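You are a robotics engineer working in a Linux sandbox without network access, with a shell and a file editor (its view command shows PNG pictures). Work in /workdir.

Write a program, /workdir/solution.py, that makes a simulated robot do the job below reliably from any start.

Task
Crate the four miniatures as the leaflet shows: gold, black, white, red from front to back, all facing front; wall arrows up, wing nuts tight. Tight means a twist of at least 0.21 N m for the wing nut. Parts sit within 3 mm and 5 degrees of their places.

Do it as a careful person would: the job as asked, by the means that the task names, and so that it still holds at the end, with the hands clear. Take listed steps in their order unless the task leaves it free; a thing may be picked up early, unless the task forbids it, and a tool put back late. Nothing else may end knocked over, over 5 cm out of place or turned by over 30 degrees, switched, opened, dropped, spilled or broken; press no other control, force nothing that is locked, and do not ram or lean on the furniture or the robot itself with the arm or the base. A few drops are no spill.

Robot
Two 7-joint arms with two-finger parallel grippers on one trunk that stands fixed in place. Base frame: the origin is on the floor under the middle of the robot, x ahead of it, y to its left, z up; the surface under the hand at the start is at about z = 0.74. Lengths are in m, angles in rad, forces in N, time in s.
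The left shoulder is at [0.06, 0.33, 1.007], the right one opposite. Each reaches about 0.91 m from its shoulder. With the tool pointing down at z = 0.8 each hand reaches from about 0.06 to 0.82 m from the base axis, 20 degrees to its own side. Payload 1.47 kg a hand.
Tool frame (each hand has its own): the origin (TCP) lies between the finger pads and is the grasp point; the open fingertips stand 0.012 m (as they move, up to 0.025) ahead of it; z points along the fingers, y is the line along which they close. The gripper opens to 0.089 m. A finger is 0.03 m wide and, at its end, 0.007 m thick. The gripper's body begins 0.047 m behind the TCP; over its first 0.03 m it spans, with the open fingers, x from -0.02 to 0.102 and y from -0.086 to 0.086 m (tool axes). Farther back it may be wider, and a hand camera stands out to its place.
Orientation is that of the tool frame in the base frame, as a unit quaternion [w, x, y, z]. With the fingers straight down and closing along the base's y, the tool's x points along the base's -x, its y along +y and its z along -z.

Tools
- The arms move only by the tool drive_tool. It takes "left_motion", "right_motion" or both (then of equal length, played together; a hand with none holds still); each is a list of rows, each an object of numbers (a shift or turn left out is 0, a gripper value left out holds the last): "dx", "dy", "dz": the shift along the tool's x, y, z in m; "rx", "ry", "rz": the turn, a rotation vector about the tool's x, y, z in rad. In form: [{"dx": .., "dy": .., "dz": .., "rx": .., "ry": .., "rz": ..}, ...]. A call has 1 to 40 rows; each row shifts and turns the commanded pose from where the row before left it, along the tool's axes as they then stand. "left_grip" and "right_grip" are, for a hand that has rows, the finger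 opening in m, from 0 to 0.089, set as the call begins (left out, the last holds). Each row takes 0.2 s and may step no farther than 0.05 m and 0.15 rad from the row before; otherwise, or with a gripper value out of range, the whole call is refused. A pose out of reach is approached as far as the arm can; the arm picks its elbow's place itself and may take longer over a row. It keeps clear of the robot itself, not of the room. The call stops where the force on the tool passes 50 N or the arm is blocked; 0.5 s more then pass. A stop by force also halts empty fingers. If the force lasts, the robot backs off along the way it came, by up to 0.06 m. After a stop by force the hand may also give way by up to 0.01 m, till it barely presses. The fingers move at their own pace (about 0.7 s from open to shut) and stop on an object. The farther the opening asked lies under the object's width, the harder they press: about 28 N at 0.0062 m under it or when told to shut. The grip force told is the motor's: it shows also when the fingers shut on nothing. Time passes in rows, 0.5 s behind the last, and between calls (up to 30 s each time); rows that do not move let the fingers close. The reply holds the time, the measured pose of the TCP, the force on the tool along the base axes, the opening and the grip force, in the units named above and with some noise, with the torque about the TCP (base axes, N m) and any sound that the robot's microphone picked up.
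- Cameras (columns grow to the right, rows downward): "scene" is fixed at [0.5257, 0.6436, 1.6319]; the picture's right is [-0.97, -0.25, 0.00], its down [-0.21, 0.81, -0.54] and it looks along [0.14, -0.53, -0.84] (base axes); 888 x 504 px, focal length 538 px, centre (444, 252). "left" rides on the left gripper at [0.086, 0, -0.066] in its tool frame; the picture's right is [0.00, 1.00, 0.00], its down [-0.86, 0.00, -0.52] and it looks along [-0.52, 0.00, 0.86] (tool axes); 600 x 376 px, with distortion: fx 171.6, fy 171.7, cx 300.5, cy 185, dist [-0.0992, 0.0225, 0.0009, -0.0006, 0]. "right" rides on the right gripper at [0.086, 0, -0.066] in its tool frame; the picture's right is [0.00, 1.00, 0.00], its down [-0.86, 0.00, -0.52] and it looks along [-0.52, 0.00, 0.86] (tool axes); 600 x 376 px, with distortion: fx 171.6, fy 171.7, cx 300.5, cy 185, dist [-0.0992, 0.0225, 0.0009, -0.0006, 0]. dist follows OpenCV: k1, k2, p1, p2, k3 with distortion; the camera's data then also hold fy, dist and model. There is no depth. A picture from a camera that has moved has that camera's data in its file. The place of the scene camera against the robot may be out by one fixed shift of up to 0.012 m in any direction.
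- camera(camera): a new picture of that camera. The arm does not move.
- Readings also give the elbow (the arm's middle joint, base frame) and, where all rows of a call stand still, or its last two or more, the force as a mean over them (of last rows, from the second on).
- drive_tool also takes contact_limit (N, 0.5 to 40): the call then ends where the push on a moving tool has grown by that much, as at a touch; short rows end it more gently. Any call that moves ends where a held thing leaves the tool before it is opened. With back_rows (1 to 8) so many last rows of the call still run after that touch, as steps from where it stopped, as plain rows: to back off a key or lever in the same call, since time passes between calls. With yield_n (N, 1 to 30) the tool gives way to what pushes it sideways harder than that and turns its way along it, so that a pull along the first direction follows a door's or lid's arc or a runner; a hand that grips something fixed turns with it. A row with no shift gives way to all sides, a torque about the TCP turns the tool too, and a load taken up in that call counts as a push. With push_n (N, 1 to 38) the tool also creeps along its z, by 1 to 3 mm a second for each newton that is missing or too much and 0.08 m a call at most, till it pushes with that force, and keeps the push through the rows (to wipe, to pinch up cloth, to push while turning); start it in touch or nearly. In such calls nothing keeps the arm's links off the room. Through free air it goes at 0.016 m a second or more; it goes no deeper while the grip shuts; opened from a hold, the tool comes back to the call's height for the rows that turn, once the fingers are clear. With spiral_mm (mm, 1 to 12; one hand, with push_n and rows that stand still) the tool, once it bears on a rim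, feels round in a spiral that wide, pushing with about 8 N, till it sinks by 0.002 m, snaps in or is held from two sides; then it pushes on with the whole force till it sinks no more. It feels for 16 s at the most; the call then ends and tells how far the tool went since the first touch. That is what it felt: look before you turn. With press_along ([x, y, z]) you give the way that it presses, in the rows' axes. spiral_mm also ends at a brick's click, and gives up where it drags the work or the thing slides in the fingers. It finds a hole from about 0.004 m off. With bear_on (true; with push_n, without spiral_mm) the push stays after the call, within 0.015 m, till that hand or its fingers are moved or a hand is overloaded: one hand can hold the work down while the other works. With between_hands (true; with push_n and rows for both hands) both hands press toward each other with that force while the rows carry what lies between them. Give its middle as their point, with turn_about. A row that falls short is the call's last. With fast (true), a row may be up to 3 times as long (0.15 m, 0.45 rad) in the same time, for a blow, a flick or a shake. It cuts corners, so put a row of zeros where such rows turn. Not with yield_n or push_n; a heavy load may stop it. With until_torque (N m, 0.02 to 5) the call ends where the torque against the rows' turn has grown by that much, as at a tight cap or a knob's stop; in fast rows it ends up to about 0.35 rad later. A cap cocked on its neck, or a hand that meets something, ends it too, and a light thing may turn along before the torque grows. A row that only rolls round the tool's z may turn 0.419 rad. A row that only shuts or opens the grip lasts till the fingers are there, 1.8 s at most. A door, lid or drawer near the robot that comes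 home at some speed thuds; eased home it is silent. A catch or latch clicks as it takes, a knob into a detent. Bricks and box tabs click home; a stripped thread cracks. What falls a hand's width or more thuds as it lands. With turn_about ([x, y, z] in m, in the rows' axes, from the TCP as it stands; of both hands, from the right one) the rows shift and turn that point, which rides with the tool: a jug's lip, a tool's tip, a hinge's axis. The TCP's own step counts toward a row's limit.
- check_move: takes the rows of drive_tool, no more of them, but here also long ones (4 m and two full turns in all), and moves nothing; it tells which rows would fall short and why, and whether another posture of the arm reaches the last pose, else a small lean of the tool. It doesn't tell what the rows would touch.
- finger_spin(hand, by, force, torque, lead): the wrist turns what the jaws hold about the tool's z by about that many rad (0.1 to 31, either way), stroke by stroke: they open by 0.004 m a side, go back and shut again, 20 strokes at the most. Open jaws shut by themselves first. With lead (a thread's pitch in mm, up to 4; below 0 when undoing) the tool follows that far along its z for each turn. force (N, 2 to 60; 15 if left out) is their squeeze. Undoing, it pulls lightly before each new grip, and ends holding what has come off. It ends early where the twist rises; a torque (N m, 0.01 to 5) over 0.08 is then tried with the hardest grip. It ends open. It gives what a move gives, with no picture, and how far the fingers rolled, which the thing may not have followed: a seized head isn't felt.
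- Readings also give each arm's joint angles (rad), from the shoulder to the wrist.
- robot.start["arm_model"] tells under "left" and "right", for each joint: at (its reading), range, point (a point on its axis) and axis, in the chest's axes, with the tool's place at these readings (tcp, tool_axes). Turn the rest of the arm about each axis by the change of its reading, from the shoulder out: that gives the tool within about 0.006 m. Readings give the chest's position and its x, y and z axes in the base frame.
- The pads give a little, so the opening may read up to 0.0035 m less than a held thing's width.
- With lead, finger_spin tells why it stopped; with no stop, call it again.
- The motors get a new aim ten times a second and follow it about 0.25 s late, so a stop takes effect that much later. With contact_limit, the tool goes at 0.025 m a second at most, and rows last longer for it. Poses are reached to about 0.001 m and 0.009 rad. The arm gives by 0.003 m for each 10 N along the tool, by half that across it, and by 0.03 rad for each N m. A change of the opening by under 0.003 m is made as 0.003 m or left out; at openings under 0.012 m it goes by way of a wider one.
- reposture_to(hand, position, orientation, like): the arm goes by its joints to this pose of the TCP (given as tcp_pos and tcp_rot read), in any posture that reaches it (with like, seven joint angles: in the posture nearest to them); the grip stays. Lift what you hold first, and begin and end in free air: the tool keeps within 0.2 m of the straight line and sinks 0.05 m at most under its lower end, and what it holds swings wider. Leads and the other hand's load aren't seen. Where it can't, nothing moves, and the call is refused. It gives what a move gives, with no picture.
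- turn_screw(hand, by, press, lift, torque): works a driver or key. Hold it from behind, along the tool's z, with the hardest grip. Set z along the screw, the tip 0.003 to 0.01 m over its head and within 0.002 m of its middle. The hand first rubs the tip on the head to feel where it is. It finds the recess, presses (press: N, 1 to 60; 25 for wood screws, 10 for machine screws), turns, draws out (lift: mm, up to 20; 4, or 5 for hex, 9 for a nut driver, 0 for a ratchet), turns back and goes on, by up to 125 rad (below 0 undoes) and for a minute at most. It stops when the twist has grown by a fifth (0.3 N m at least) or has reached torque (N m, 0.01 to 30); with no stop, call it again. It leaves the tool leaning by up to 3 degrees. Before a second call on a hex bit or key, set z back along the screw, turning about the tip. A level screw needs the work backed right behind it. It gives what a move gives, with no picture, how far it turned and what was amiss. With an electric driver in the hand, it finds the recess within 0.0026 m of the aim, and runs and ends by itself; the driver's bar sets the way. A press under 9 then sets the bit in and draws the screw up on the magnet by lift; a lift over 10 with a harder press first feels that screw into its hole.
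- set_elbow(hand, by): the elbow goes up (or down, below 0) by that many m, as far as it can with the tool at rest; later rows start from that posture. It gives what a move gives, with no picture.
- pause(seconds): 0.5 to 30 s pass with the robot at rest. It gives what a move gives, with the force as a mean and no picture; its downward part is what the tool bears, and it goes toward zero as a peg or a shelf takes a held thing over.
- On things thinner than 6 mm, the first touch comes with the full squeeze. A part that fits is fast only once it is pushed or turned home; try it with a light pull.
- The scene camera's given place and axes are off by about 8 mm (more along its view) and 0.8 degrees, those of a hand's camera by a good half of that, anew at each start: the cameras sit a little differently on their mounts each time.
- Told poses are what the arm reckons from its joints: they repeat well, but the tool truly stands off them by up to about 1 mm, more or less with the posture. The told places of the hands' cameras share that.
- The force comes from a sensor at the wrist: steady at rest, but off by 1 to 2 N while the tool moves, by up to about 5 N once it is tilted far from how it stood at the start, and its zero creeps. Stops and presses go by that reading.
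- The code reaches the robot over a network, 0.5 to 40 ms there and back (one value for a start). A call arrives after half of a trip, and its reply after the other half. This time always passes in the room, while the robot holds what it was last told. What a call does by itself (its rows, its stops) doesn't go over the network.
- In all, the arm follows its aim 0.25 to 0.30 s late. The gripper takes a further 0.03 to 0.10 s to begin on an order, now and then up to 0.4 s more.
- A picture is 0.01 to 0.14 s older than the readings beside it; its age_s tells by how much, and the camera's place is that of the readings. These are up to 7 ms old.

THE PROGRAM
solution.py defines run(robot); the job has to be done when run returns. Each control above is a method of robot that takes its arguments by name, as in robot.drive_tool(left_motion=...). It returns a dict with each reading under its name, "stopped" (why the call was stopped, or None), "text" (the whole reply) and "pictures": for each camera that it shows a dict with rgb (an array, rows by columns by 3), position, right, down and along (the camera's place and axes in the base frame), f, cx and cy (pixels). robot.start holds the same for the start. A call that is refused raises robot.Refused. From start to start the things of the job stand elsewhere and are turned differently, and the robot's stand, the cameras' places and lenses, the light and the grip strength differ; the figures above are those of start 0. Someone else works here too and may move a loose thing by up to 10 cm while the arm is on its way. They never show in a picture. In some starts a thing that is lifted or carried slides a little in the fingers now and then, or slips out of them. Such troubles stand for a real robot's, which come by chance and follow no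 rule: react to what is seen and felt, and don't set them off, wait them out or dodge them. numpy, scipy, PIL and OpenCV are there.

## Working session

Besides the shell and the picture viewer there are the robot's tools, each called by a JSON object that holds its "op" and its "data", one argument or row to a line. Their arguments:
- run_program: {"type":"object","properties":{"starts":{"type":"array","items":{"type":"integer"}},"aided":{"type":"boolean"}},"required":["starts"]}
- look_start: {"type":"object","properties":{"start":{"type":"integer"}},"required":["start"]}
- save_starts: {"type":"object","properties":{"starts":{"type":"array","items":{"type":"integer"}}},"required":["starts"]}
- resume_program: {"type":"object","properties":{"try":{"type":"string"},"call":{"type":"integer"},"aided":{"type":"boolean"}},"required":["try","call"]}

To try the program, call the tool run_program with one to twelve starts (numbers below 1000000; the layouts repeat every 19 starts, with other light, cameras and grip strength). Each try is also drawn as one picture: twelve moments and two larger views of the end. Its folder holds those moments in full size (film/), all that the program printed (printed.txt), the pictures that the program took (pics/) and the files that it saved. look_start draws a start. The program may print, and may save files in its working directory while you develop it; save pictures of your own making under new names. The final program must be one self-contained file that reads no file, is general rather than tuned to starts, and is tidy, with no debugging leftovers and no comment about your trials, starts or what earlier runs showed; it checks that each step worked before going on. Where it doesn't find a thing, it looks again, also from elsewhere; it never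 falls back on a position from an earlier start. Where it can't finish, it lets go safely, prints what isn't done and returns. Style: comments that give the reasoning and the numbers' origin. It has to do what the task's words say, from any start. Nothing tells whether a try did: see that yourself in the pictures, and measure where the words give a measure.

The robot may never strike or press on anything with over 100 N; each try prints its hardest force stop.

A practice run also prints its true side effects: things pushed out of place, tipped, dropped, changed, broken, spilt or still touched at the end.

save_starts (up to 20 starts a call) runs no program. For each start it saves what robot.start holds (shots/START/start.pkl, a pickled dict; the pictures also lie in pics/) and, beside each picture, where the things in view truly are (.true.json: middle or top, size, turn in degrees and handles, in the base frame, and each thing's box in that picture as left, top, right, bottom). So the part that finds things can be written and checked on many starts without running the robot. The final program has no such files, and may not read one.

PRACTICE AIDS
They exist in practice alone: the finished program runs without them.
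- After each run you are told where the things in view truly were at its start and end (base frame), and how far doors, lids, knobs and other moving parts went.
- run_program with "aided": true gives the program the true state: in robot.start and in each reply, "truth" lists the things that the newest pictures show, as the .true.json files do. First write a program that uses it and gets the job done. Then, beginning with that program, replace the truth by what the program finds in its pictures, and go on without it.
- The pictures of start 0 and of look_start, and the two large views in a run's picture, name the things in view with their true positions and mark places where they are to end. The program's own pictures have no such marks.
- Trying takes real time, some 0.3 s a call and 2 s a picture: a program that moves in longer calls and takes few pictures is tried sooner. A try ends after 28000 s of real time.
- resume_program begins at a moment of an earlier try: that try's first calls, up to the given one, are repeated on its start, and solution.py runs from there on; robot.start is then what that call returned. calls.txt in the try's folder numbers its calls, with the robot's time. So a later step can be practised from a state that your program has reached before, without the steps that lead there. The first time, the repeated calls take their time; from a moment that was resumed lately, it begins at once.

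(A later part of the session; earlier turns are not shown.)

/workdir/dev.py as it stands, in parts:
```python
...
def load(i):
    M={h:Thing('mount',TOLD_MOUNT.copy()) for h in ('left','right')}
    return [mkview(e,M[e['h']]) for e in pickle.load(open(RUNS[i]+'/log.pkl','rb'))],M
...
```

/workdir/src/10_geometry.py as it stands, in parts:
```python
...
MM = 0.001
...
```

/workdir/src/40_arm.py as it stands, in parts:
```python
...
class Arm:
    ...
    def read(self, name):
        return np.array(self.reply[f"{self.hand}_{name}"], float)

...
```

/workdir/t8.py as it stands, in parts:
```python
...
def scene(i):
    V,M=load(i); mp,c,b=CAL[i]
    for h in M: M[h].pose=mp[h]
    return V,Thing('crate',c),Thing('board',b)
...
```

```bash
cd /workdir; cat src/80_pack.py src/x10.py src/x_dev.py build.sh t15.py; cat dev.py
```

```text
# ------------------------------------------------------------------ handling parts

# How far over its seat each kind of part first meets what guides it, in mm.
ENTRY = {"black comb": 5, "miniature": 16, "blue comb": 14, "wall": POST_TOP - FLOOR,
         "lid": STUD_TOP - POST_TOP, "batten": STUD_TOP - POST_TOP - LID_THICK,
         "nut": STUD_TOP - POST_TOP - LID_THICK - BATTEN_THICK}
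# How far a fit may move the crate between two looks, a part in its seat, and one in the fingers.
NUDGED = (0.003, 0.003, 0.002, 0.004, 0.004, 0.02)
SEATED = (0.002, 0.002, 0.002, 0.02, 0.02, 0.02)
GRIPPED = (0.003, 0.0004, 0.002, 0.01, 0.03, 0.005)
# Aims (mm) for a part that catches on the rim of its seat; the errors of sight stay under 1.5 mm.
FEELS = [(0, 0), (0, 0)] + [(r * np.cos(a), r * np.sin(a)) for r in (0.8, 1.5) for a in np.arange(6) * 2.4 + r]


class Handler(Cell):
    """Takes parts up and sets them down."""

    def misplaced(self, part, seat):
        """How far a part's middle is from that of a seat (crate's frame), and the angle between them."""
        middle = shift(*part.shape.bounds.mean(0))
        return gap(self.crate.pose @ seat @ middle, part.pose @ middle)

    def follow_crate(self, views, also=()):
        """Measures the crate anew, with the packed parts that are named."""
        packed = [t for t in self.things if t.seat is not None]
        before = self.crate.pose
        for reaches in ((5, 3, 2), (14, 9, 5, 3, 2)):
            self.crate.pose = before
            (support, count), = fit(views, [self.crate], {self.crate: NUDGED}, self.things, reaches)
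            if support > 0.45:
                break
        note('   crate', '%.2f %d' % (support, count), as_six(inverse(before) @ self.crate.pose) * 1000, 'views', [v.n for v in views])
        if support < 0.45 or count < 60:
            self.crate.pose = before
            return False
        for part in packed:
            part.pose = self.crate.pose @ part.seat
        for part in also:
            before = part.pose
            (support, count), = fit(views, [part], {part: SEATED}, self.things, (4, 2, 2))
            part.pose = part.pose if support > 0.4 and count > 30 else before
            part.seat = inverse(self.crate.pose) @ part.pose
            note('   ', part.kind, '%.2f %d' % (support, count), as_six(part.seat) * 1000)
        return True

    def check_hold(self, arm, hold, views):
        """Measures how the part sits in the fingers.  The pads fix it across; it can slide and swing between them."""
        part = arm.held
        if abs(arm.opening - hold.width + MM) > 3.2 * MM:
            raise Trouble(f"the {part.kind} is not in the fingers")
        across = abs(hold.pose[1, 1]) > 0.5
        slack = np.array(GRIPPED)[[0, 1, 2, 3, 4, 5] if across else [1, 0, 2, 4, 3, 5]]
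        (support, count), = fit(views, [part], {part: slack}, self.things, (8, 5, 3, 2))
        note('   held', '%.2f %d' % (support, count), as_six(hold.pose @ part.pose) * 1000, 'width %.1f' % (arm.opening * 1000))
        return support

    def confirm(self, part, views):
        """Measures a part anew where it lies.  False if it isn't there."""
        before = part.pose
        slack = (IN_RACK if part.kind in ("miniature", "wall") else slack_at_rest(part, self.board)) if part.seat is None else SEATED
        (support, count), = fit(views, [part], {part: slack}, self.things, (8, 5, 3, 2))
        note('   confirm', '%.2f %d' % (support, count), as_six(inverse(before) @ part.pose) * 1000, 'views', [v.n for v in views])
        if support < 0.35:
            part.pose = before
        return support >= 0.35

    def pick(self, part, move):
        arm, hold, way = move.arm, move.hold, move.source
        arm.grip(way.opening)
        self.go(arm, way.angles)
        # A last look from 60 mm up, in case someone has moved the part.
        arm.move(*way.poses[:2:-1])
        if not self.confirm(part, [arm.look()]):
            arm.move(*way.poses[3:])
            raise Trouble(f"the {part.kind} is not where it was")
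        tool = part.pose @ hold.pose
        arm.move(shift(z=0.04) @ tool)
        arm.move(shift(z=0.006) @ tool, step=5 * MM, contact_limit=6) and arm.move(tool, step=1.5 * MM, contact_limit=4)
        note('   down', as_six(inverse(tool) @ arm.pose) * 1000, arm.read('contact_force'), arm.reply['stopped'], 'q3 %.2f' % arm.angles[2])
        if arm.pose[2, 3] > tool[2, 3] + 3 * MM:
            arm.move(shift(z=0.04) @ arm.pose, *way.poses[3:])
            raise Trouble(f"the fingers met something at the {part.kind}")
        arm.grip(0)
        note('   shut %.1f' % (arm.opening * 1000), arm.read('contact_force'), arm.read('gripper_force'))
        if abs(arm.opening - hold.width + MM) > 3.2 * MM:
            arm.grip(way.opening)
            arm.move(shift(z=0.04) @ arm.pose, *way.poses[3:])
            raise Trouble(f"the fingers missed the {part.kind}")
        arm.held, part.hand, part.pose, part.seat = part, arm.hand, inverse(hold.pose), None
        arm.move(shift(z=0.025) @ arm.aim, step=6 * MM) and arm.move(*way.poses[3:], step=0.015)
        self.check_hold(arm, hold, [arm.look()])

    def release(self, arm, way):
        part = arm.held
        part.pose, part.hand, arm.held = arm.pose @ part.pose, None, None
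        arm.grip(way.opening)
        note('   open', arm.read('contact_force'))
        arm.move(shift(z=0.02) @ arm.aim, step=5 * MM)

    def lower(self, arm, tool, entry):
        """Lowers the tool by feel to a pose and a little beyond.  Returns how far above the pose it ended.
        A stop takes effect 0.25 s late, so the rows are short wherever a touch is likely."""
        legs = [(entry - 3 * MM, MM), (3 * MM, 4 * MM)] if entry > 0.01 else []
        for height, step in legs + [(-4 * MM, MM)]:
            if not arm.move(shift(z=height) @ tool, step=step, contact_limit=5):
                break
        note('   lowered', as_six(arm.pose @ inverse(tool))[3:] * 1000, (arm.pose[:3, 3] - tool[:3, 3]) * 1000, arm.read('contact_force'), arm.read('moment'), arm.reply['stopped'], 'q3 %.2f' % arm.angles[2])
        return arm.pose[2, 3] - tool[2, 3]

    def set_down(self, part, move):
        arm, way = move.arm, move.target
        self.go(arm, way.angles)
        arm.move(*way.poses[:1:-1])
        self.check_hold(arm, move.hold, [arm.look()])
        tool = move.goal @ inverse(part.pose)
        arm.move(shift(z=5 * MM) @ tool, step=0.01)
        self.lower(arm, tool, 0)
        self.release(arm, way)
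        arm.move(*way.poses[2:])

    def allowance(self, kind, seat):
        """The seat, moved as the parts under it have settled within their play."""
        if kind == "miniature":
            (y0, x0), (y1, x1) = sorted(tuple(t.seat[1::-1, 3]) for t in self.parts("black comb", True))
            return shift((x0 + x1) / 2) @ seat @ turn(z=-(x1 - x0) / (y1 - y0))
        if kind == "blue comb":
            tops = [apply(t.seat, [(-seat[1, 3], 0, FRAME_HEIGHT * MM)])[0, 0] for t in self.parts("miniature", True)]
            return shift(np.mean(tops)) @ seat
        return seat

    def insert(self, part, move, seat):
        """Sets the held part into a seat (crate's frame)."""
        arm, way, entry = move.arm, move.target, ENTRY[part.kind] * MM
        under = self.parts({"miniature": "black comb", "blue comb": "miniature"}.get(part.kind), True)
        self.go(arm, way.angles)
        views = [arm.look()]
        if part.kind == "lid":      # it hides the crate, so look past its edge
            back = shift(*-0.05 * unit(arm.aim[:3, 0] * (1, 1, 0))) @ arm.aim
            arm.move(back)
            views.append(arm.look())
            arm.move(way.poses[-1])
        self.check_hold(arm, move.hold, views)
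        self.follow_crate(views, under)
        for attempt, feel in enumerate(FEELS):
            def aim():
                return self.crate.pose @ shift(*np.array(feel) * MM) @ self.allowance(part.kind, seat) @ inverse(part.pose)

            above = [pose for pose in way.poses[::-1] if arm.aim[2, 3] > pose[2, 3] > aim()[2, 3] + entry + 0.03]
            arm.move(*above, shift(z=entry + 8 * MM) @ aim(), step=0.015)
            views = [arm.look()]
            self.check_hold(arm, move.hold, views)
            self.follow_crate(views, under)
            tool = arm.centre(shift(z=entry + 3 * MM) @ aim()) @ aim()
            if self.lower(arm, tool, entry) < min(3 * MM, 0.6 * entry):
                break
            arm.move(shift(z=tool[2, 3] + entry + 6 * MM - arm.aim[2, 3]) @ arm.aim, step=8 * MM)
        else:
            raise Trouble(f"the {part.kind} doesn't go in")
        self.release(arm, way)
        arm.move(*way.poses[2:])
        part.seat = inverse(self.crate.pose) @ part.pose
        self.follow_crate([arm.look()], [part])
        distance, angle = self.misplaced(part, seat)
        note('   PLACED', part.kind, 'tries', attempt + 1, 'off %.1f mm %.1f deg' % (distance * 1000, angle / DEG))


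def seat_at(x, y, z, yaw=0):
    return flat(x * MM, y * MM, z * MM, yaw * DEG)


# The leaflet's steps 2 to 8 as (kind, colour, seat); the front is the robot's side.
LEAFLET = ([("black comb", None, seat_at(0, CHANNEL * side, FLOOR)) for side in (1, -1)]
           + [("miniature", colour, seat_at(x, 0, FLOOR + COMB_BACK, -90))
              for colour, x in zip(("red", "white", "black", "gold"), SLOTS[::-1])]
           + [("blue comb", None, seat_at(0, CHANNEL * side, FLOOR + 2 * COMB_BACK + FRAME_HEIGHT - 24)) for side in (1, -1)]
           + [("wall", None, seat_at(GROOVE * x, GROOVE * y, FLOOR, 90 * x)) for x, y in ((1, 0), (0, -1), (0, 1), (-1, 0))]
           + [("lid", None, seat_at(0, 0, POST_TOP))]
           + [("batten", None, seat_at(0, STUD * side, POST_TOP + LID_THICK)) for side in (1, -1)]
           + [("nut", None, seat_at(STUD * x, STUD * y, POST_TOP + LID_THICK + BATTEN_THICK))
              for x, y in ((-1, -1), (1, 1), (-1, 1), (1, -1))])


class Packer(Handler):
    def variants(self, kind, seat):
        """The poses that count as the same seat."""
        return [seat @ turn(z=yaw * DEG) for yaw in range(0, 360, {"miniature": 360, "nut": 30}.get(kind, 180))]

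    def install(self, kind, colour, seat):
        seats = self.variants(kind, seat)
        options = []
        for part in self.parts(kind):
            if part.colour == colour:
                goals = [self.crate.pose @ s for s in seats]
                move = self.room.best_move(part, part.pose, goals)
                if move:
                    break
        else:
            raise Trouble(f"no way for a {kind}")
        note('MOVE', kind, colour, move.arm.hand, 'cost %.1f' % move.hold.cost, 'lean %d' % np.degrees(np.arccos(-move.hold.pose[2, 2])), 'open', move.source.opening, move.target.opening, len(move.source.poses), len(move.target.poses), 'from', part.middle * 1000)
        chosen = inverse(self.crate.pose) @ move.goal
        self.pick(part, move)
        self.insert(part, move, chosen)
def run(robot):
    c=Packer(robot); _CELL[0]=c
    try:
        c.survey(); save(c,'survey')
        for k,step in enumerate(LEAFLET[:-4]):
            c.install(*step); save(c,'step%d'%k); note('SAVED',k)
    except Exception: note(traceback.format_exc()); save(c,'end')

# ---- dev only
import pickle,time,os,traceback
np.set_printoptions(precision=2,suppress=True,linewidth=200)
_T0=time.process_time(); _CELL=[None]; VIEWS=[]
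def note(*a):
    c=_CELL[0]; t=max(x.reply['time'] for x in c.arms) if c else 0
    with open('log.txt','a') as f: print('%6.1f cpu%5.1f'%(t,time.process_time()-_T0),*a,file=f)
_view=Arm.view
def _v(self,picture):
    v=_view(self,picture); v.n=len(VIEWS); c=_CELL[0]
    e=dict(tag='',h=self.hand,rgb=v.rgb.astype(np.uint8),tool=v.tool,focal=v.focal,centre=v.centre,lens=v.lens,opening=self.opening,time=self.reply['time'])
    VIEWS.append(e); os.makedirs('views',exist_ok=True); pickle.dump(e,open('views/%03d.pkl'%v.n,'wb')); return v
Arm.view=_v
def state(c): return dict(things=[dict(kind=t.kind,pose=t.pose,hand=t.hand,colour=t.colour,seat=t.seat) for t in c.things],mounts={a.hand:(a.mount.pose,a.mount.colour) for a in c.arms},edges=c.edges,offsets={a.hand:a.offset for a in c.arms},n=len(VIEWS))
def save(c,name): pickle.dump(state(c),open(name+'.pkl','wb'))
def restore(c,path):
    s=pickle.load(open(path,'rb')); c.things[:]=[]
    for d in s['things']:
        t=Thing(d['kind'],d['pose']); t.hand,t.colour,t.seat=d['hand'],d['colour'],d['seat']; c.things.append(t)
    c.board,c.crate=[[t for t in c.things if t.kind==k][0] for k in('board','crate')]
    c.edges=s['edges']; c.room.furnish(c.board,*c.edges)
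    for a in c.arms:
        a.mount.pose,a.mount.colour=s['mounts'][a.hand]; a.offset=s['offsets'][a.hand]; a.aim=a.pose
        a.held=next((t for t in c.things if t.hand==a.hand),None)
#!/bin/bash
# ./build.sh [extra dev file]: concatenates the final sources (plus dev hooks and a dev file) into solution.py
cd /workdir; if [ -n "$1" ]; then cat src/[1-9][0-9]_*.py src/x_dev.py $1 > solution.py; else cat src/[1-9][0-9]_*.py > solution.py; fi; python -m py_compile solution.py
# offline planning test
from t14 import *
exec(open('src/x_dev.py').read().replace("with open('log.txt','a') as f: print(","print(").replace(",file=f)",")").replace("Arm.view=_v",""))
def cell(i,path):
    r=R(); r.start=pickle.load(open('shots/%d/start.pkl'%i,'rb')); c=Packer(r); restore(c,path); return c
if __name__=='__main__':
  for i in map(int,sys.argv[1:]):
    c=cell(i,'runs/012_start%d/survey.pkl'%i); print('layout',i)
    for kind,colour,seat in LEAFLET[:-4]:
        t=time.time(); m=None
        for p in c.parts(kind):
            if p.colour==colour:
                m=c.room.best_move(p,p.pose,[c.crate.pose@s for s in c.variants(kind,seat)])
                if m: break
        p=p if m else [p for p in c.parts(kind) if p.colour==colour][0]
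        if m:
            t1=time.time(); a=m.arm; a.reply=dict(a.reply); a.reply[a.hand+'_joint angles']=a.park; a.reply[a.hand+'_grip_width']=m.source.opening; r1=c.room.route(a,m.source.angles)
            a.reply[a.hand+'_joint angles']=m.source.angles; a.held=p; p.hand=a.hand; p.pose=inverse(m.hold.pose); r2=c.room.route(a,m.target.angles); a.held=None; p.hand=None
            print(' ',kind,m.arm.hand,'cost %.1f'%m.hold.cost,'lean %d'%np.degrees(np.arccos(-m.hold.pose[2,2])),'open',round(m.source.opening*1e3),round(m.target.opening*1e3),len(m.source.poses),len(m.target.poses),'routes',r1 and len(r1),r2 and len(r2),'%.1fs %.1fs'%(t1-t,time.time()-t1))
        else: print(' ',kind,'NONE %.1fs'%(time.time()-t))
        p.pose=c.crate.pose@seat; p.seat=seat
import pickle,glob,os,sys,time,json
src=''.join(open(f).read() for f in sorted(glob.glob('/workdir/src/[1-9]*_*.py')))
exec(compile(src,'solution','exec'))
from util import sheet
np.set_printoptions(precision=2,suppress=True,linewidth=170)
def cam_pose(p):
    R=np.array([p['right'],p['down'],p['along']],float).T; u,_,vt=np.linalg.svd(R)
    T=np.eye(4); T[:3,:3]=u@vt; T[:3,3]=p['position']; return T
def tcp_pose(l,h):
    q=l[h+'_tcp_rot']; T=np.eye(4); T[:3,:3]=Rotation.from_quat([*q[1:],q[0]]).as_matrix(); T[:3,3]=l[h+'_tcp_pos']; return T
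def bgr(a): return cv2.cvtColor(np.clip(a,0,255).astype(np.uint8),cv2.COLOR_RGB2BGR)
def draw(view,targets,things,s=3,box=None,col=(0,255,255)):
    im=cv2.resize(bgr(view.rgb),None,fx=s,fy=s,interpolation=cv2.INTER_CUBIC)
    for t in targets:
        ch=view.edge_points(t,things); uv=(view.project(apply(view.to_camera(t),t.shape.points[ch]))+.5)*s-.5
        for u in uv: cv2.circle(im,(int(u[0]*16),int(u[1]*16)),int(9*max(1,s/3)),col,-1,cv2.LINE_AA,4)
    if box: im=im[int(box[1]*s):int(box[3]*s),int(box[0]*s):int(box[2]*s)]
    return im
def edge_report(views,thing,things,minn=25,reach=2):
    """per edge: 3D offset (mm) that best explains the residuals"""
    acc={}
    for v in views:
        t=v.gripper if thing is None else thing
        g=Edges(v,t,things,reach)
        if not len(g.points): continue
        e,w,sl,_=g.misfit(1.2); own=sl@v.to_camera(t)[:3,:3]
        for k in np.unique(t.shape.edge[g.chosen]):
            m=t.shape.edge[g.chosen]==k; a=acc.setdefault(k,[np.zeros((3,3)),np.zeros(3),0,0])
            a[0]+=own[m].T@(own[m]*w[m,None]); a[1]+=own[m].T@(e[m]*w[m]); a[2]+=m.sum(); a[3]+=w[m].sum()
    out=[]
    for k,(H,b,n,w) in sorted(acc.items()):
        if n<minn: continue
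        H=H+np.eye(3)*1e6; d=-np.linalg.solve(H,b); P=t.shape.points[t.shape.edge==k]
        out.append((P.mean(0)*1e3,t.shape.along[t.shape.edge==k][0],d*1e3,np.sqrt(np.diag(np.linalg.inv(H)))*1e3,n,w/n))
    return out
RUNS={int(d.split('start')[1])%19:d for d in sorted(glob.glob('/workdir/runs/009_*')+glob.glob('/workdir/runs/010_*')+glob.glob('/workdir/runs/011_*'))}
def mkview(e,mount):
    v=View(dict(rgb=e['rgb'],f=e['focal'][0],fy=e['focal'][1],cx=e['centre'][0]+.5,cy=e['centre'][1]+.5,dist=e['lens']),e['h'],mount,e['tool'],e['opening']); v.tag=e['tag']; return v
def load(i):
    M={h:Thing('mount',TOLD_MOUNT.copy()) for h in ('left','right')}
    return [mkview(e,M[e['h']]) for e in pickle.load(open(RUNS[i]+'/log.pkl','rb'))],M
def truth(i):
    T={}
    for f in glob.glob('/workdir/shots/%d/pics/*.true.json'%i):
        for t in json.load(open(f))['things']: T[(t['name'],tuple(t['centre']))]=t
    return list(T.values())
def true_board(i):
    g=[t for t in truth(i) if t['name'].startswith('gold')][0]; return flat(g['centre'][0]-.04,g['centre'][1]-.185,.749,0)
```

```bash
cd /workdir; ls runs/013_start12 runs/013_start12/film runs/013_start12/views | head -70; tail -12 runs/013_start12/calls.txt | cut -c1-400; cat t14.py; cat util.py; python -c "
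import json,glob
for t in json.load(open(glob.glob('shots/12/pics/*scene.true.json')[0]))['things']: print(t['name'],t['centre'],t.get('size'))"
```

```text
runs/013_start12:
calls.txt
end.pkl
film
film.png
log.txt
pics
printed.txt
solution.py
survey.pkl
views

runs/013_start12/film:
00_0s.png
01_9s.png
02_14s.png
03_28s.png
04_34s.png
05_41s.png
06_56s.png
07_61s.png
08_72s.png
09_85s.png
10_90s.png
11_90s.png

runs/013_start12/views:
000.pkl
001.pkl
002.pkl
003.pkl
004.pkl
005.pkl
006.pkl
007.pkl
008.pkl
009.pkl
010.pkl
011.pkl
012.pkl
013.pkl
014.pkl
015.pkl
016.pkl
017.pkl
018.pkl
019.pkl
020.pkl
39 64.0 s camera
40 72.5 s drive_tool
41 74.4 s reposture_to
42 76.5 s reposture_to
43 79.1 s drive_tool
44 79.1 s camera
45 80.4 s drive_tool
46 82.7 s drive_tool
47 84.5 s drive_tool
48 85.5 s drive_tool
49 86.7 s drive_tool
50 89.7 s drive_tool
from dev import *
class R: pass
def mkarms(i):
    r=R(); r.start=pickle.load(open('shots/%d/start.pkl'%i,'rb')); return [Arm(r,h) for h in('left','right')]
if __name__=='__main__':
  for a in mkarms(0):
    L=a.linkage; print(a.hand,'park',a.park,'hand',L.hand,L.points,L.range.T)
    for lean in(0,30,60):
      for z in (.8,1.):
        for r in np.arange(.9,.5,-.005):
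            T=pointing_down((.06+r,L.shoulder[1],z),0,lean*DEG); L.stretch=2
            if L.solve(T) is not None: print(lean,z,round(r,3),np.linalg.norm(T[:3,3]-L.hand*T[:3,2]-L.shoulder)); break
    break
  print([ (k,len(holds(k))) for k in GRIPS],len(gripper_shape(.03).skin),{k:len(s.skin) for k,s in SHAPES.items()})
import cv2, numpy as np
def crop(path, box, s, out):
    im=cv2.imread(path); x0,y0,x1,y1=box
    cv2.imwrite(out, cv2.resize(im[y0:y1,x0:x1],None,fx=s,fy=s,interpolation=cv2.INTER_CUBIC))
def sheet(paths,cols,out,s=1.0,labels=None):
    ims=[cv2.imread(p) if isinstance(p,str) else p for p in paths]
    h=max(i.shape[0] for i in ims); w=max(i.shape[1] for i in ims)
    rows=(len(ims)+cols-1)//cols
    S=np.zeros((rows*h,cols*w,3),np.uint8)
    for k,i in enumerate(ims):
        r,c=divmod(k,cols); i=i.copy()
        if labels: cv2.putText(i,str(labels[k]),(5,22),0,0.7,(0,255,255),2)
        S[r*h:r*h+i.shape[0],c*w:c*w+i.shape[1]]=i
    cv2.imwrite(out,cv2.resize(S,None,fx=s,fy=s,interpolation=cv2.INTER_AREA if s<1 else cv2.INTER_CUBIC))
gold framed miniature [0.567, 0.17, 0.794] [0.132, 0.013, 0.09]
crate wall [0.647, 0.335, 0.805] [0.146, 0.005, 0.112]
black framed miniature [0.407, 0.17, 0.794] [0.132, 0.013, 0.09]
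crate wall [0.567, 0.335, 0.805] [0.146, 0.005, 0.112]
white framed miniature [0.647, 0.17, 0.794] [0.132, 0.013, 0.09]
crate wall [0.487, 0.335, 0.805] [0.146, 0.005, 0.112]
red framed miniature [0.487, 0.17, 0.794] [0.132, 0.013, 0.09]
crate wall [0.407, 0.335, 0.805] [0.146, 0.005, 0.112]
black foam comb [0.442, -0.15, 0.762] [0.026, 0.132, 0.026]
blue foam comb [0.607, -0.15, 0.761] [0.026, 0.132, 0.024]
lid batten [0.449, -0.015, 0.755] [0.018, 0.18, 0.012]
black foam comb [0.442, -0.208, 0.762] [0.026, 0.132, 0.026]
blue foam comb [0.607, -0.208, 0.761] [0.026, 0.132, 0.024]
lid batten [0.397, -0.015, 0.755] [0.018, 0.18, 0.012]
crate lid [0.587, -0.345, 0.763] [0.178, 0.178, 0.028]
wing nut [0.456, -0.365, 0.756] [0.032, 0.014, 0.018]
```

View /workdir/runs/013_start12/film.png

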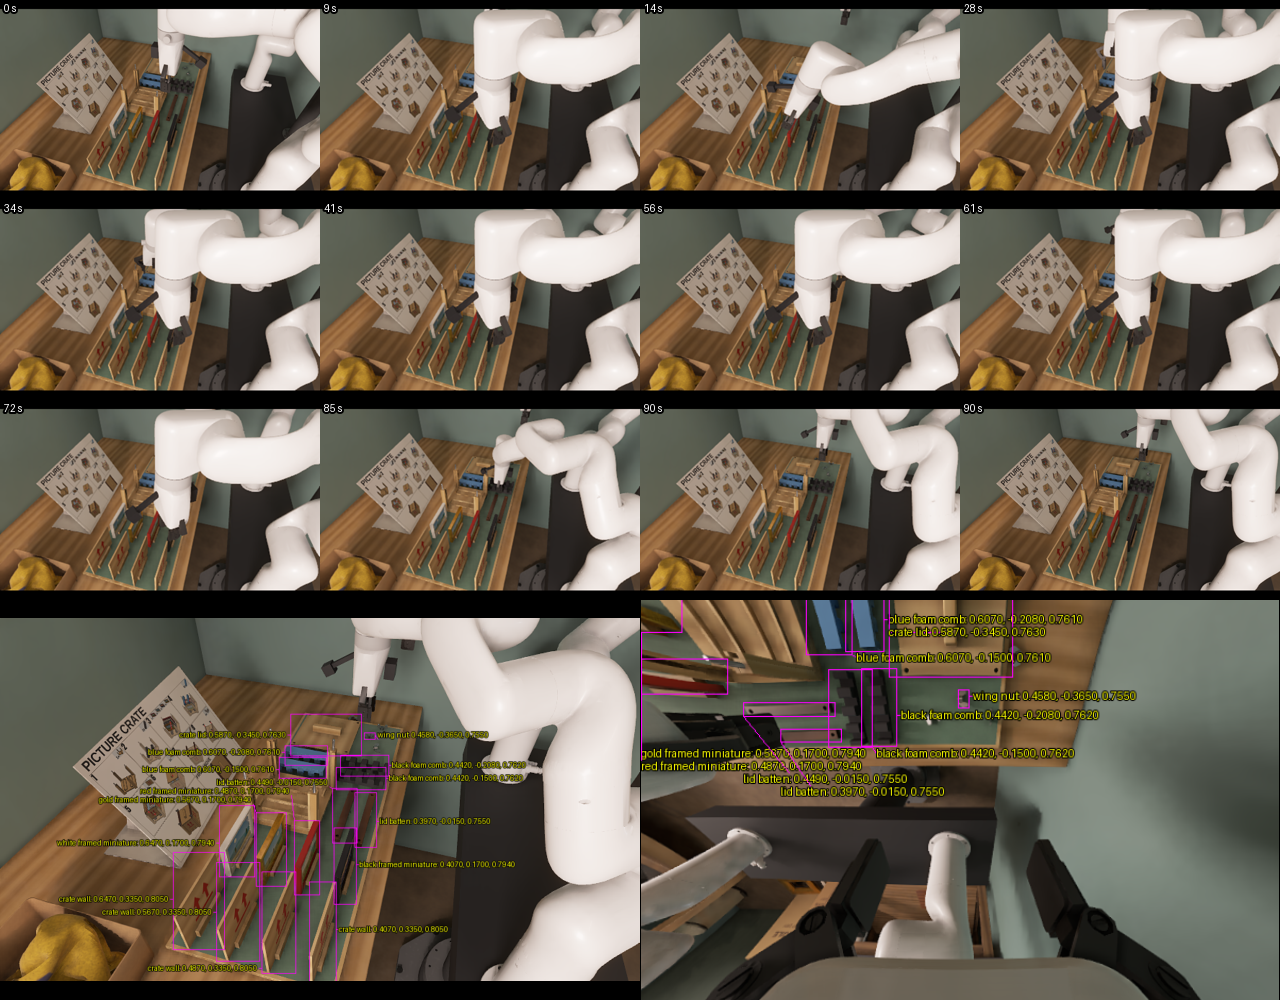

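```bash
cd /workdir; python - <<'E'
import re
p='src/80_pack.py'; s=open(p).read()
s=s.replace('''class Handler(Cell):
    """Takes parts up and sets them down."""
''','''def gripping(arm, part, hold):
    """Whether the shut jaws stand as wide as the part.  The pads give by 3.5 mm, foam by 9 mm more."""
    give = 0.014 if "comb" in part.kind else 0.004
    return max(hold.width - give, 0.0012) < arm.opening < hold.width + 0.0025


class Handler(Cell):
    """Takes parts up and sets them down."""
''')
s=s.replace("if abs(arm.opening - hold.width + MM) > 3.2 * MM:","if not gripping(arm, part, hold):")
open(p,'w').write(s)
E
./build.sh src/x10.py
```

```text
(no output)
```

{"op": "run_program", "data": {
  "starts": [12,8]
}}

```text
start 12: the program ran to its end; ended at 617 s after 392 calls; force stops 0; side effects: crate wall2 is still touched; picture: runs/014_start12/film.png
truly, at the start (base frame, m): gold framed miniature middle [0.567, 0.17, 0.794], turned -90.0 degrees; crate wall middle [0.647, 0.335, 0.805], turned -90.0 degrees; black framed miniature middle [0.407, 0.17, 0.794], turned -90.0 degrees; crate wall middle [0.567, 0.335, 0.805], turned -90.0 degrees; white framed miniature middle [0.647, 0.17, 0.794], turned -90.0 degrees; crate wall middle [0.487, 0.335, 0.805], turned -90.0 degrees; red framed miniature middle [0.487, 0.17, 0.794], turned -90.0 degrees; crate wall middle [0.407, 0.335, 0.805], turned -90.0 degrees; black foam comb middle [0.442, -0.15, 0.762], turned -90.0 degrees; blue foam comb middle [0.607, -0.15, 0.761], turned -90.0 degrees; lid batten middle [0.449, -0.015, 0.755], turned 0.0 degrees; black foam comb middle [0.442, -0.208, 0.762], turned -90.0 degrees; blue foam comb middle [0.607, -0.208, 0.761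], turned -90.0 degrees; lid batten middle [0.397, -0.015, 0.755], turned 0.0 degrees; crate lid middle [0.587, -0.345, 0.763], turned -90.0 degrees; wing nut middle [0.456, -0.365, 0.756], turned 10.0 degrees
truly, at the end (base frame, m): gold framed miniature middle [0.536, -0.019, 0.826], turned -90.0 degrees; crate wall middle [0.647, 0.335, 0.805], turned -90.0 degrees; black framed miniature middle [0.568, -0.015, 0.826], turned -90.0 degrees; crate wall middle [0.567, 0.335, 0.805], turned -90.0 degrees; white framed miniature middle [0.6, -0.012, 0.826], turned -90.0 degrees; crate wall middle [0.572, -0.091, 0.949], turned -180.0 degrees; red framed miniature middle [0.632, -0.016, 0.826], turned -90.0 degrees; crate wall middle [0.66, -0.016, 0.827], turned -90.0 degrees; black foam comb middle [0.584, 0.024, 0.784], turned -90.0 degrees; blue foam comb middle [0.584, 0.025, 0.869], turned -90.0 degrees; lid batten middle [0.449, -0.015, 0.755], turned 0.0 degrees; black foam comb middle [0.584, -0.056, 0.784], turned -90.0 degrees; blue foam comb middle [0.584, -0.055, 0.869], turned -90.0 degrees; lid batten middle [0.397, -0.015, 0.755], turned 0.0 degrees; crate lid middle [0.587, -0.345, 0.763], turned -90.0 degrees; wing nut middle [0.458, -0.365, 0.755], turned 10.0 degrees

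start 8: the program ran to its end; ended at 608 s after 374 calls; force stops 0; side effects: none; picture: runs/014_start8/film.png
truly, at the start (base frame, m): gold framed miniature middle [0.467, 0.22, 0.794], turned -90.0 degrees; crate wall middle [0.547, 0.385, 0.805], turned -90.0 degrees; black framed miniature middle [0.307, 0.22, 0.794], turned -90.0 degrees; crate wall middle [0.467, 0.385, 0.805], turned -90.0 degrees; white framed miniature middle [0.547, 0.22, 0.794], turned -90.0 degrees; crate wall middle [0.387, 0.385, 0.805], turned -90.0 degrees; red framed miniature middle [0.387, 0.22, 0.794], turned -90.0 degrees; crate wall middle [0.307, 0.385, 0.805], turned -90.0 degrees; black foam comb middle [0.342, -0.1, 0.762], turned -90.0 degrees; blue foam comb middle [0.507, -0.1, 0.761], turned -90.0 degrees; lid batten middle [0.349, 0.035, 0.755], turned 0.0 degrees; black foam comb middle [0.342, -0.158, 0.762], turned -90.0 degrees; blue foam comb middle [0.5, -0.177, 0.761], turned 94.0 degrees; lid batten middle [0.275, 0.224, 0.755], turned -179.0 degrees; crate lid middle [0.492, -0.326, 0.763], turned -102.0 degrees; wing nut middle [0.331, -0.426, 0.747], turned 81.0 degrees
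truly, at the end (base frame, m): gold framed miniature middle [0.437, 0.036, 0.826], turned -89.0 degrees; crate wall middle [0.409, 0.036, 0.827], turned -90.0 degrees; black framed miniature middle [0.469, 0.031, 0.826], turned -89.0 degrees; crate wall middle [0.485, 0.112, 0.827], turned -180.0 degrees; white framed miniature middle [0.501, 0.028, 0.826], turned -89.0 degrees; crate wall middle [0.485, -0.042, 0.827], turned -180.0 degrees; red framed miniature middle [0.533, 0.037, 0.826], turned -89.0 degrees; crate wall middle [0.562, 0.036, 0.827], turned -90.0 degrees; black foam comb middle [0.485, 0.075, 0.784], turned -90.0 degrees; blue foam comb middle [0.484, 0.076, 0.869], turned 91.0 degrees; lid batten middle [0.349, 0.035, 0.755], turned 0.0 degrees; black foam comb middle [0.485, -0.005, 0.784], turned -90.0 degrees; blue foam comb middle [0.485, -0.003, 0.869], turned 91.0 degrees; lid batten middle [0.275, 0.224, 0.755], turned -179.0 degrees; crate lid middle [0.486, 0.036, 0.897], turned -90.0 degrees; wing nut middle [0.331, -0.426, 0.747], turned 81.0 degrees
```

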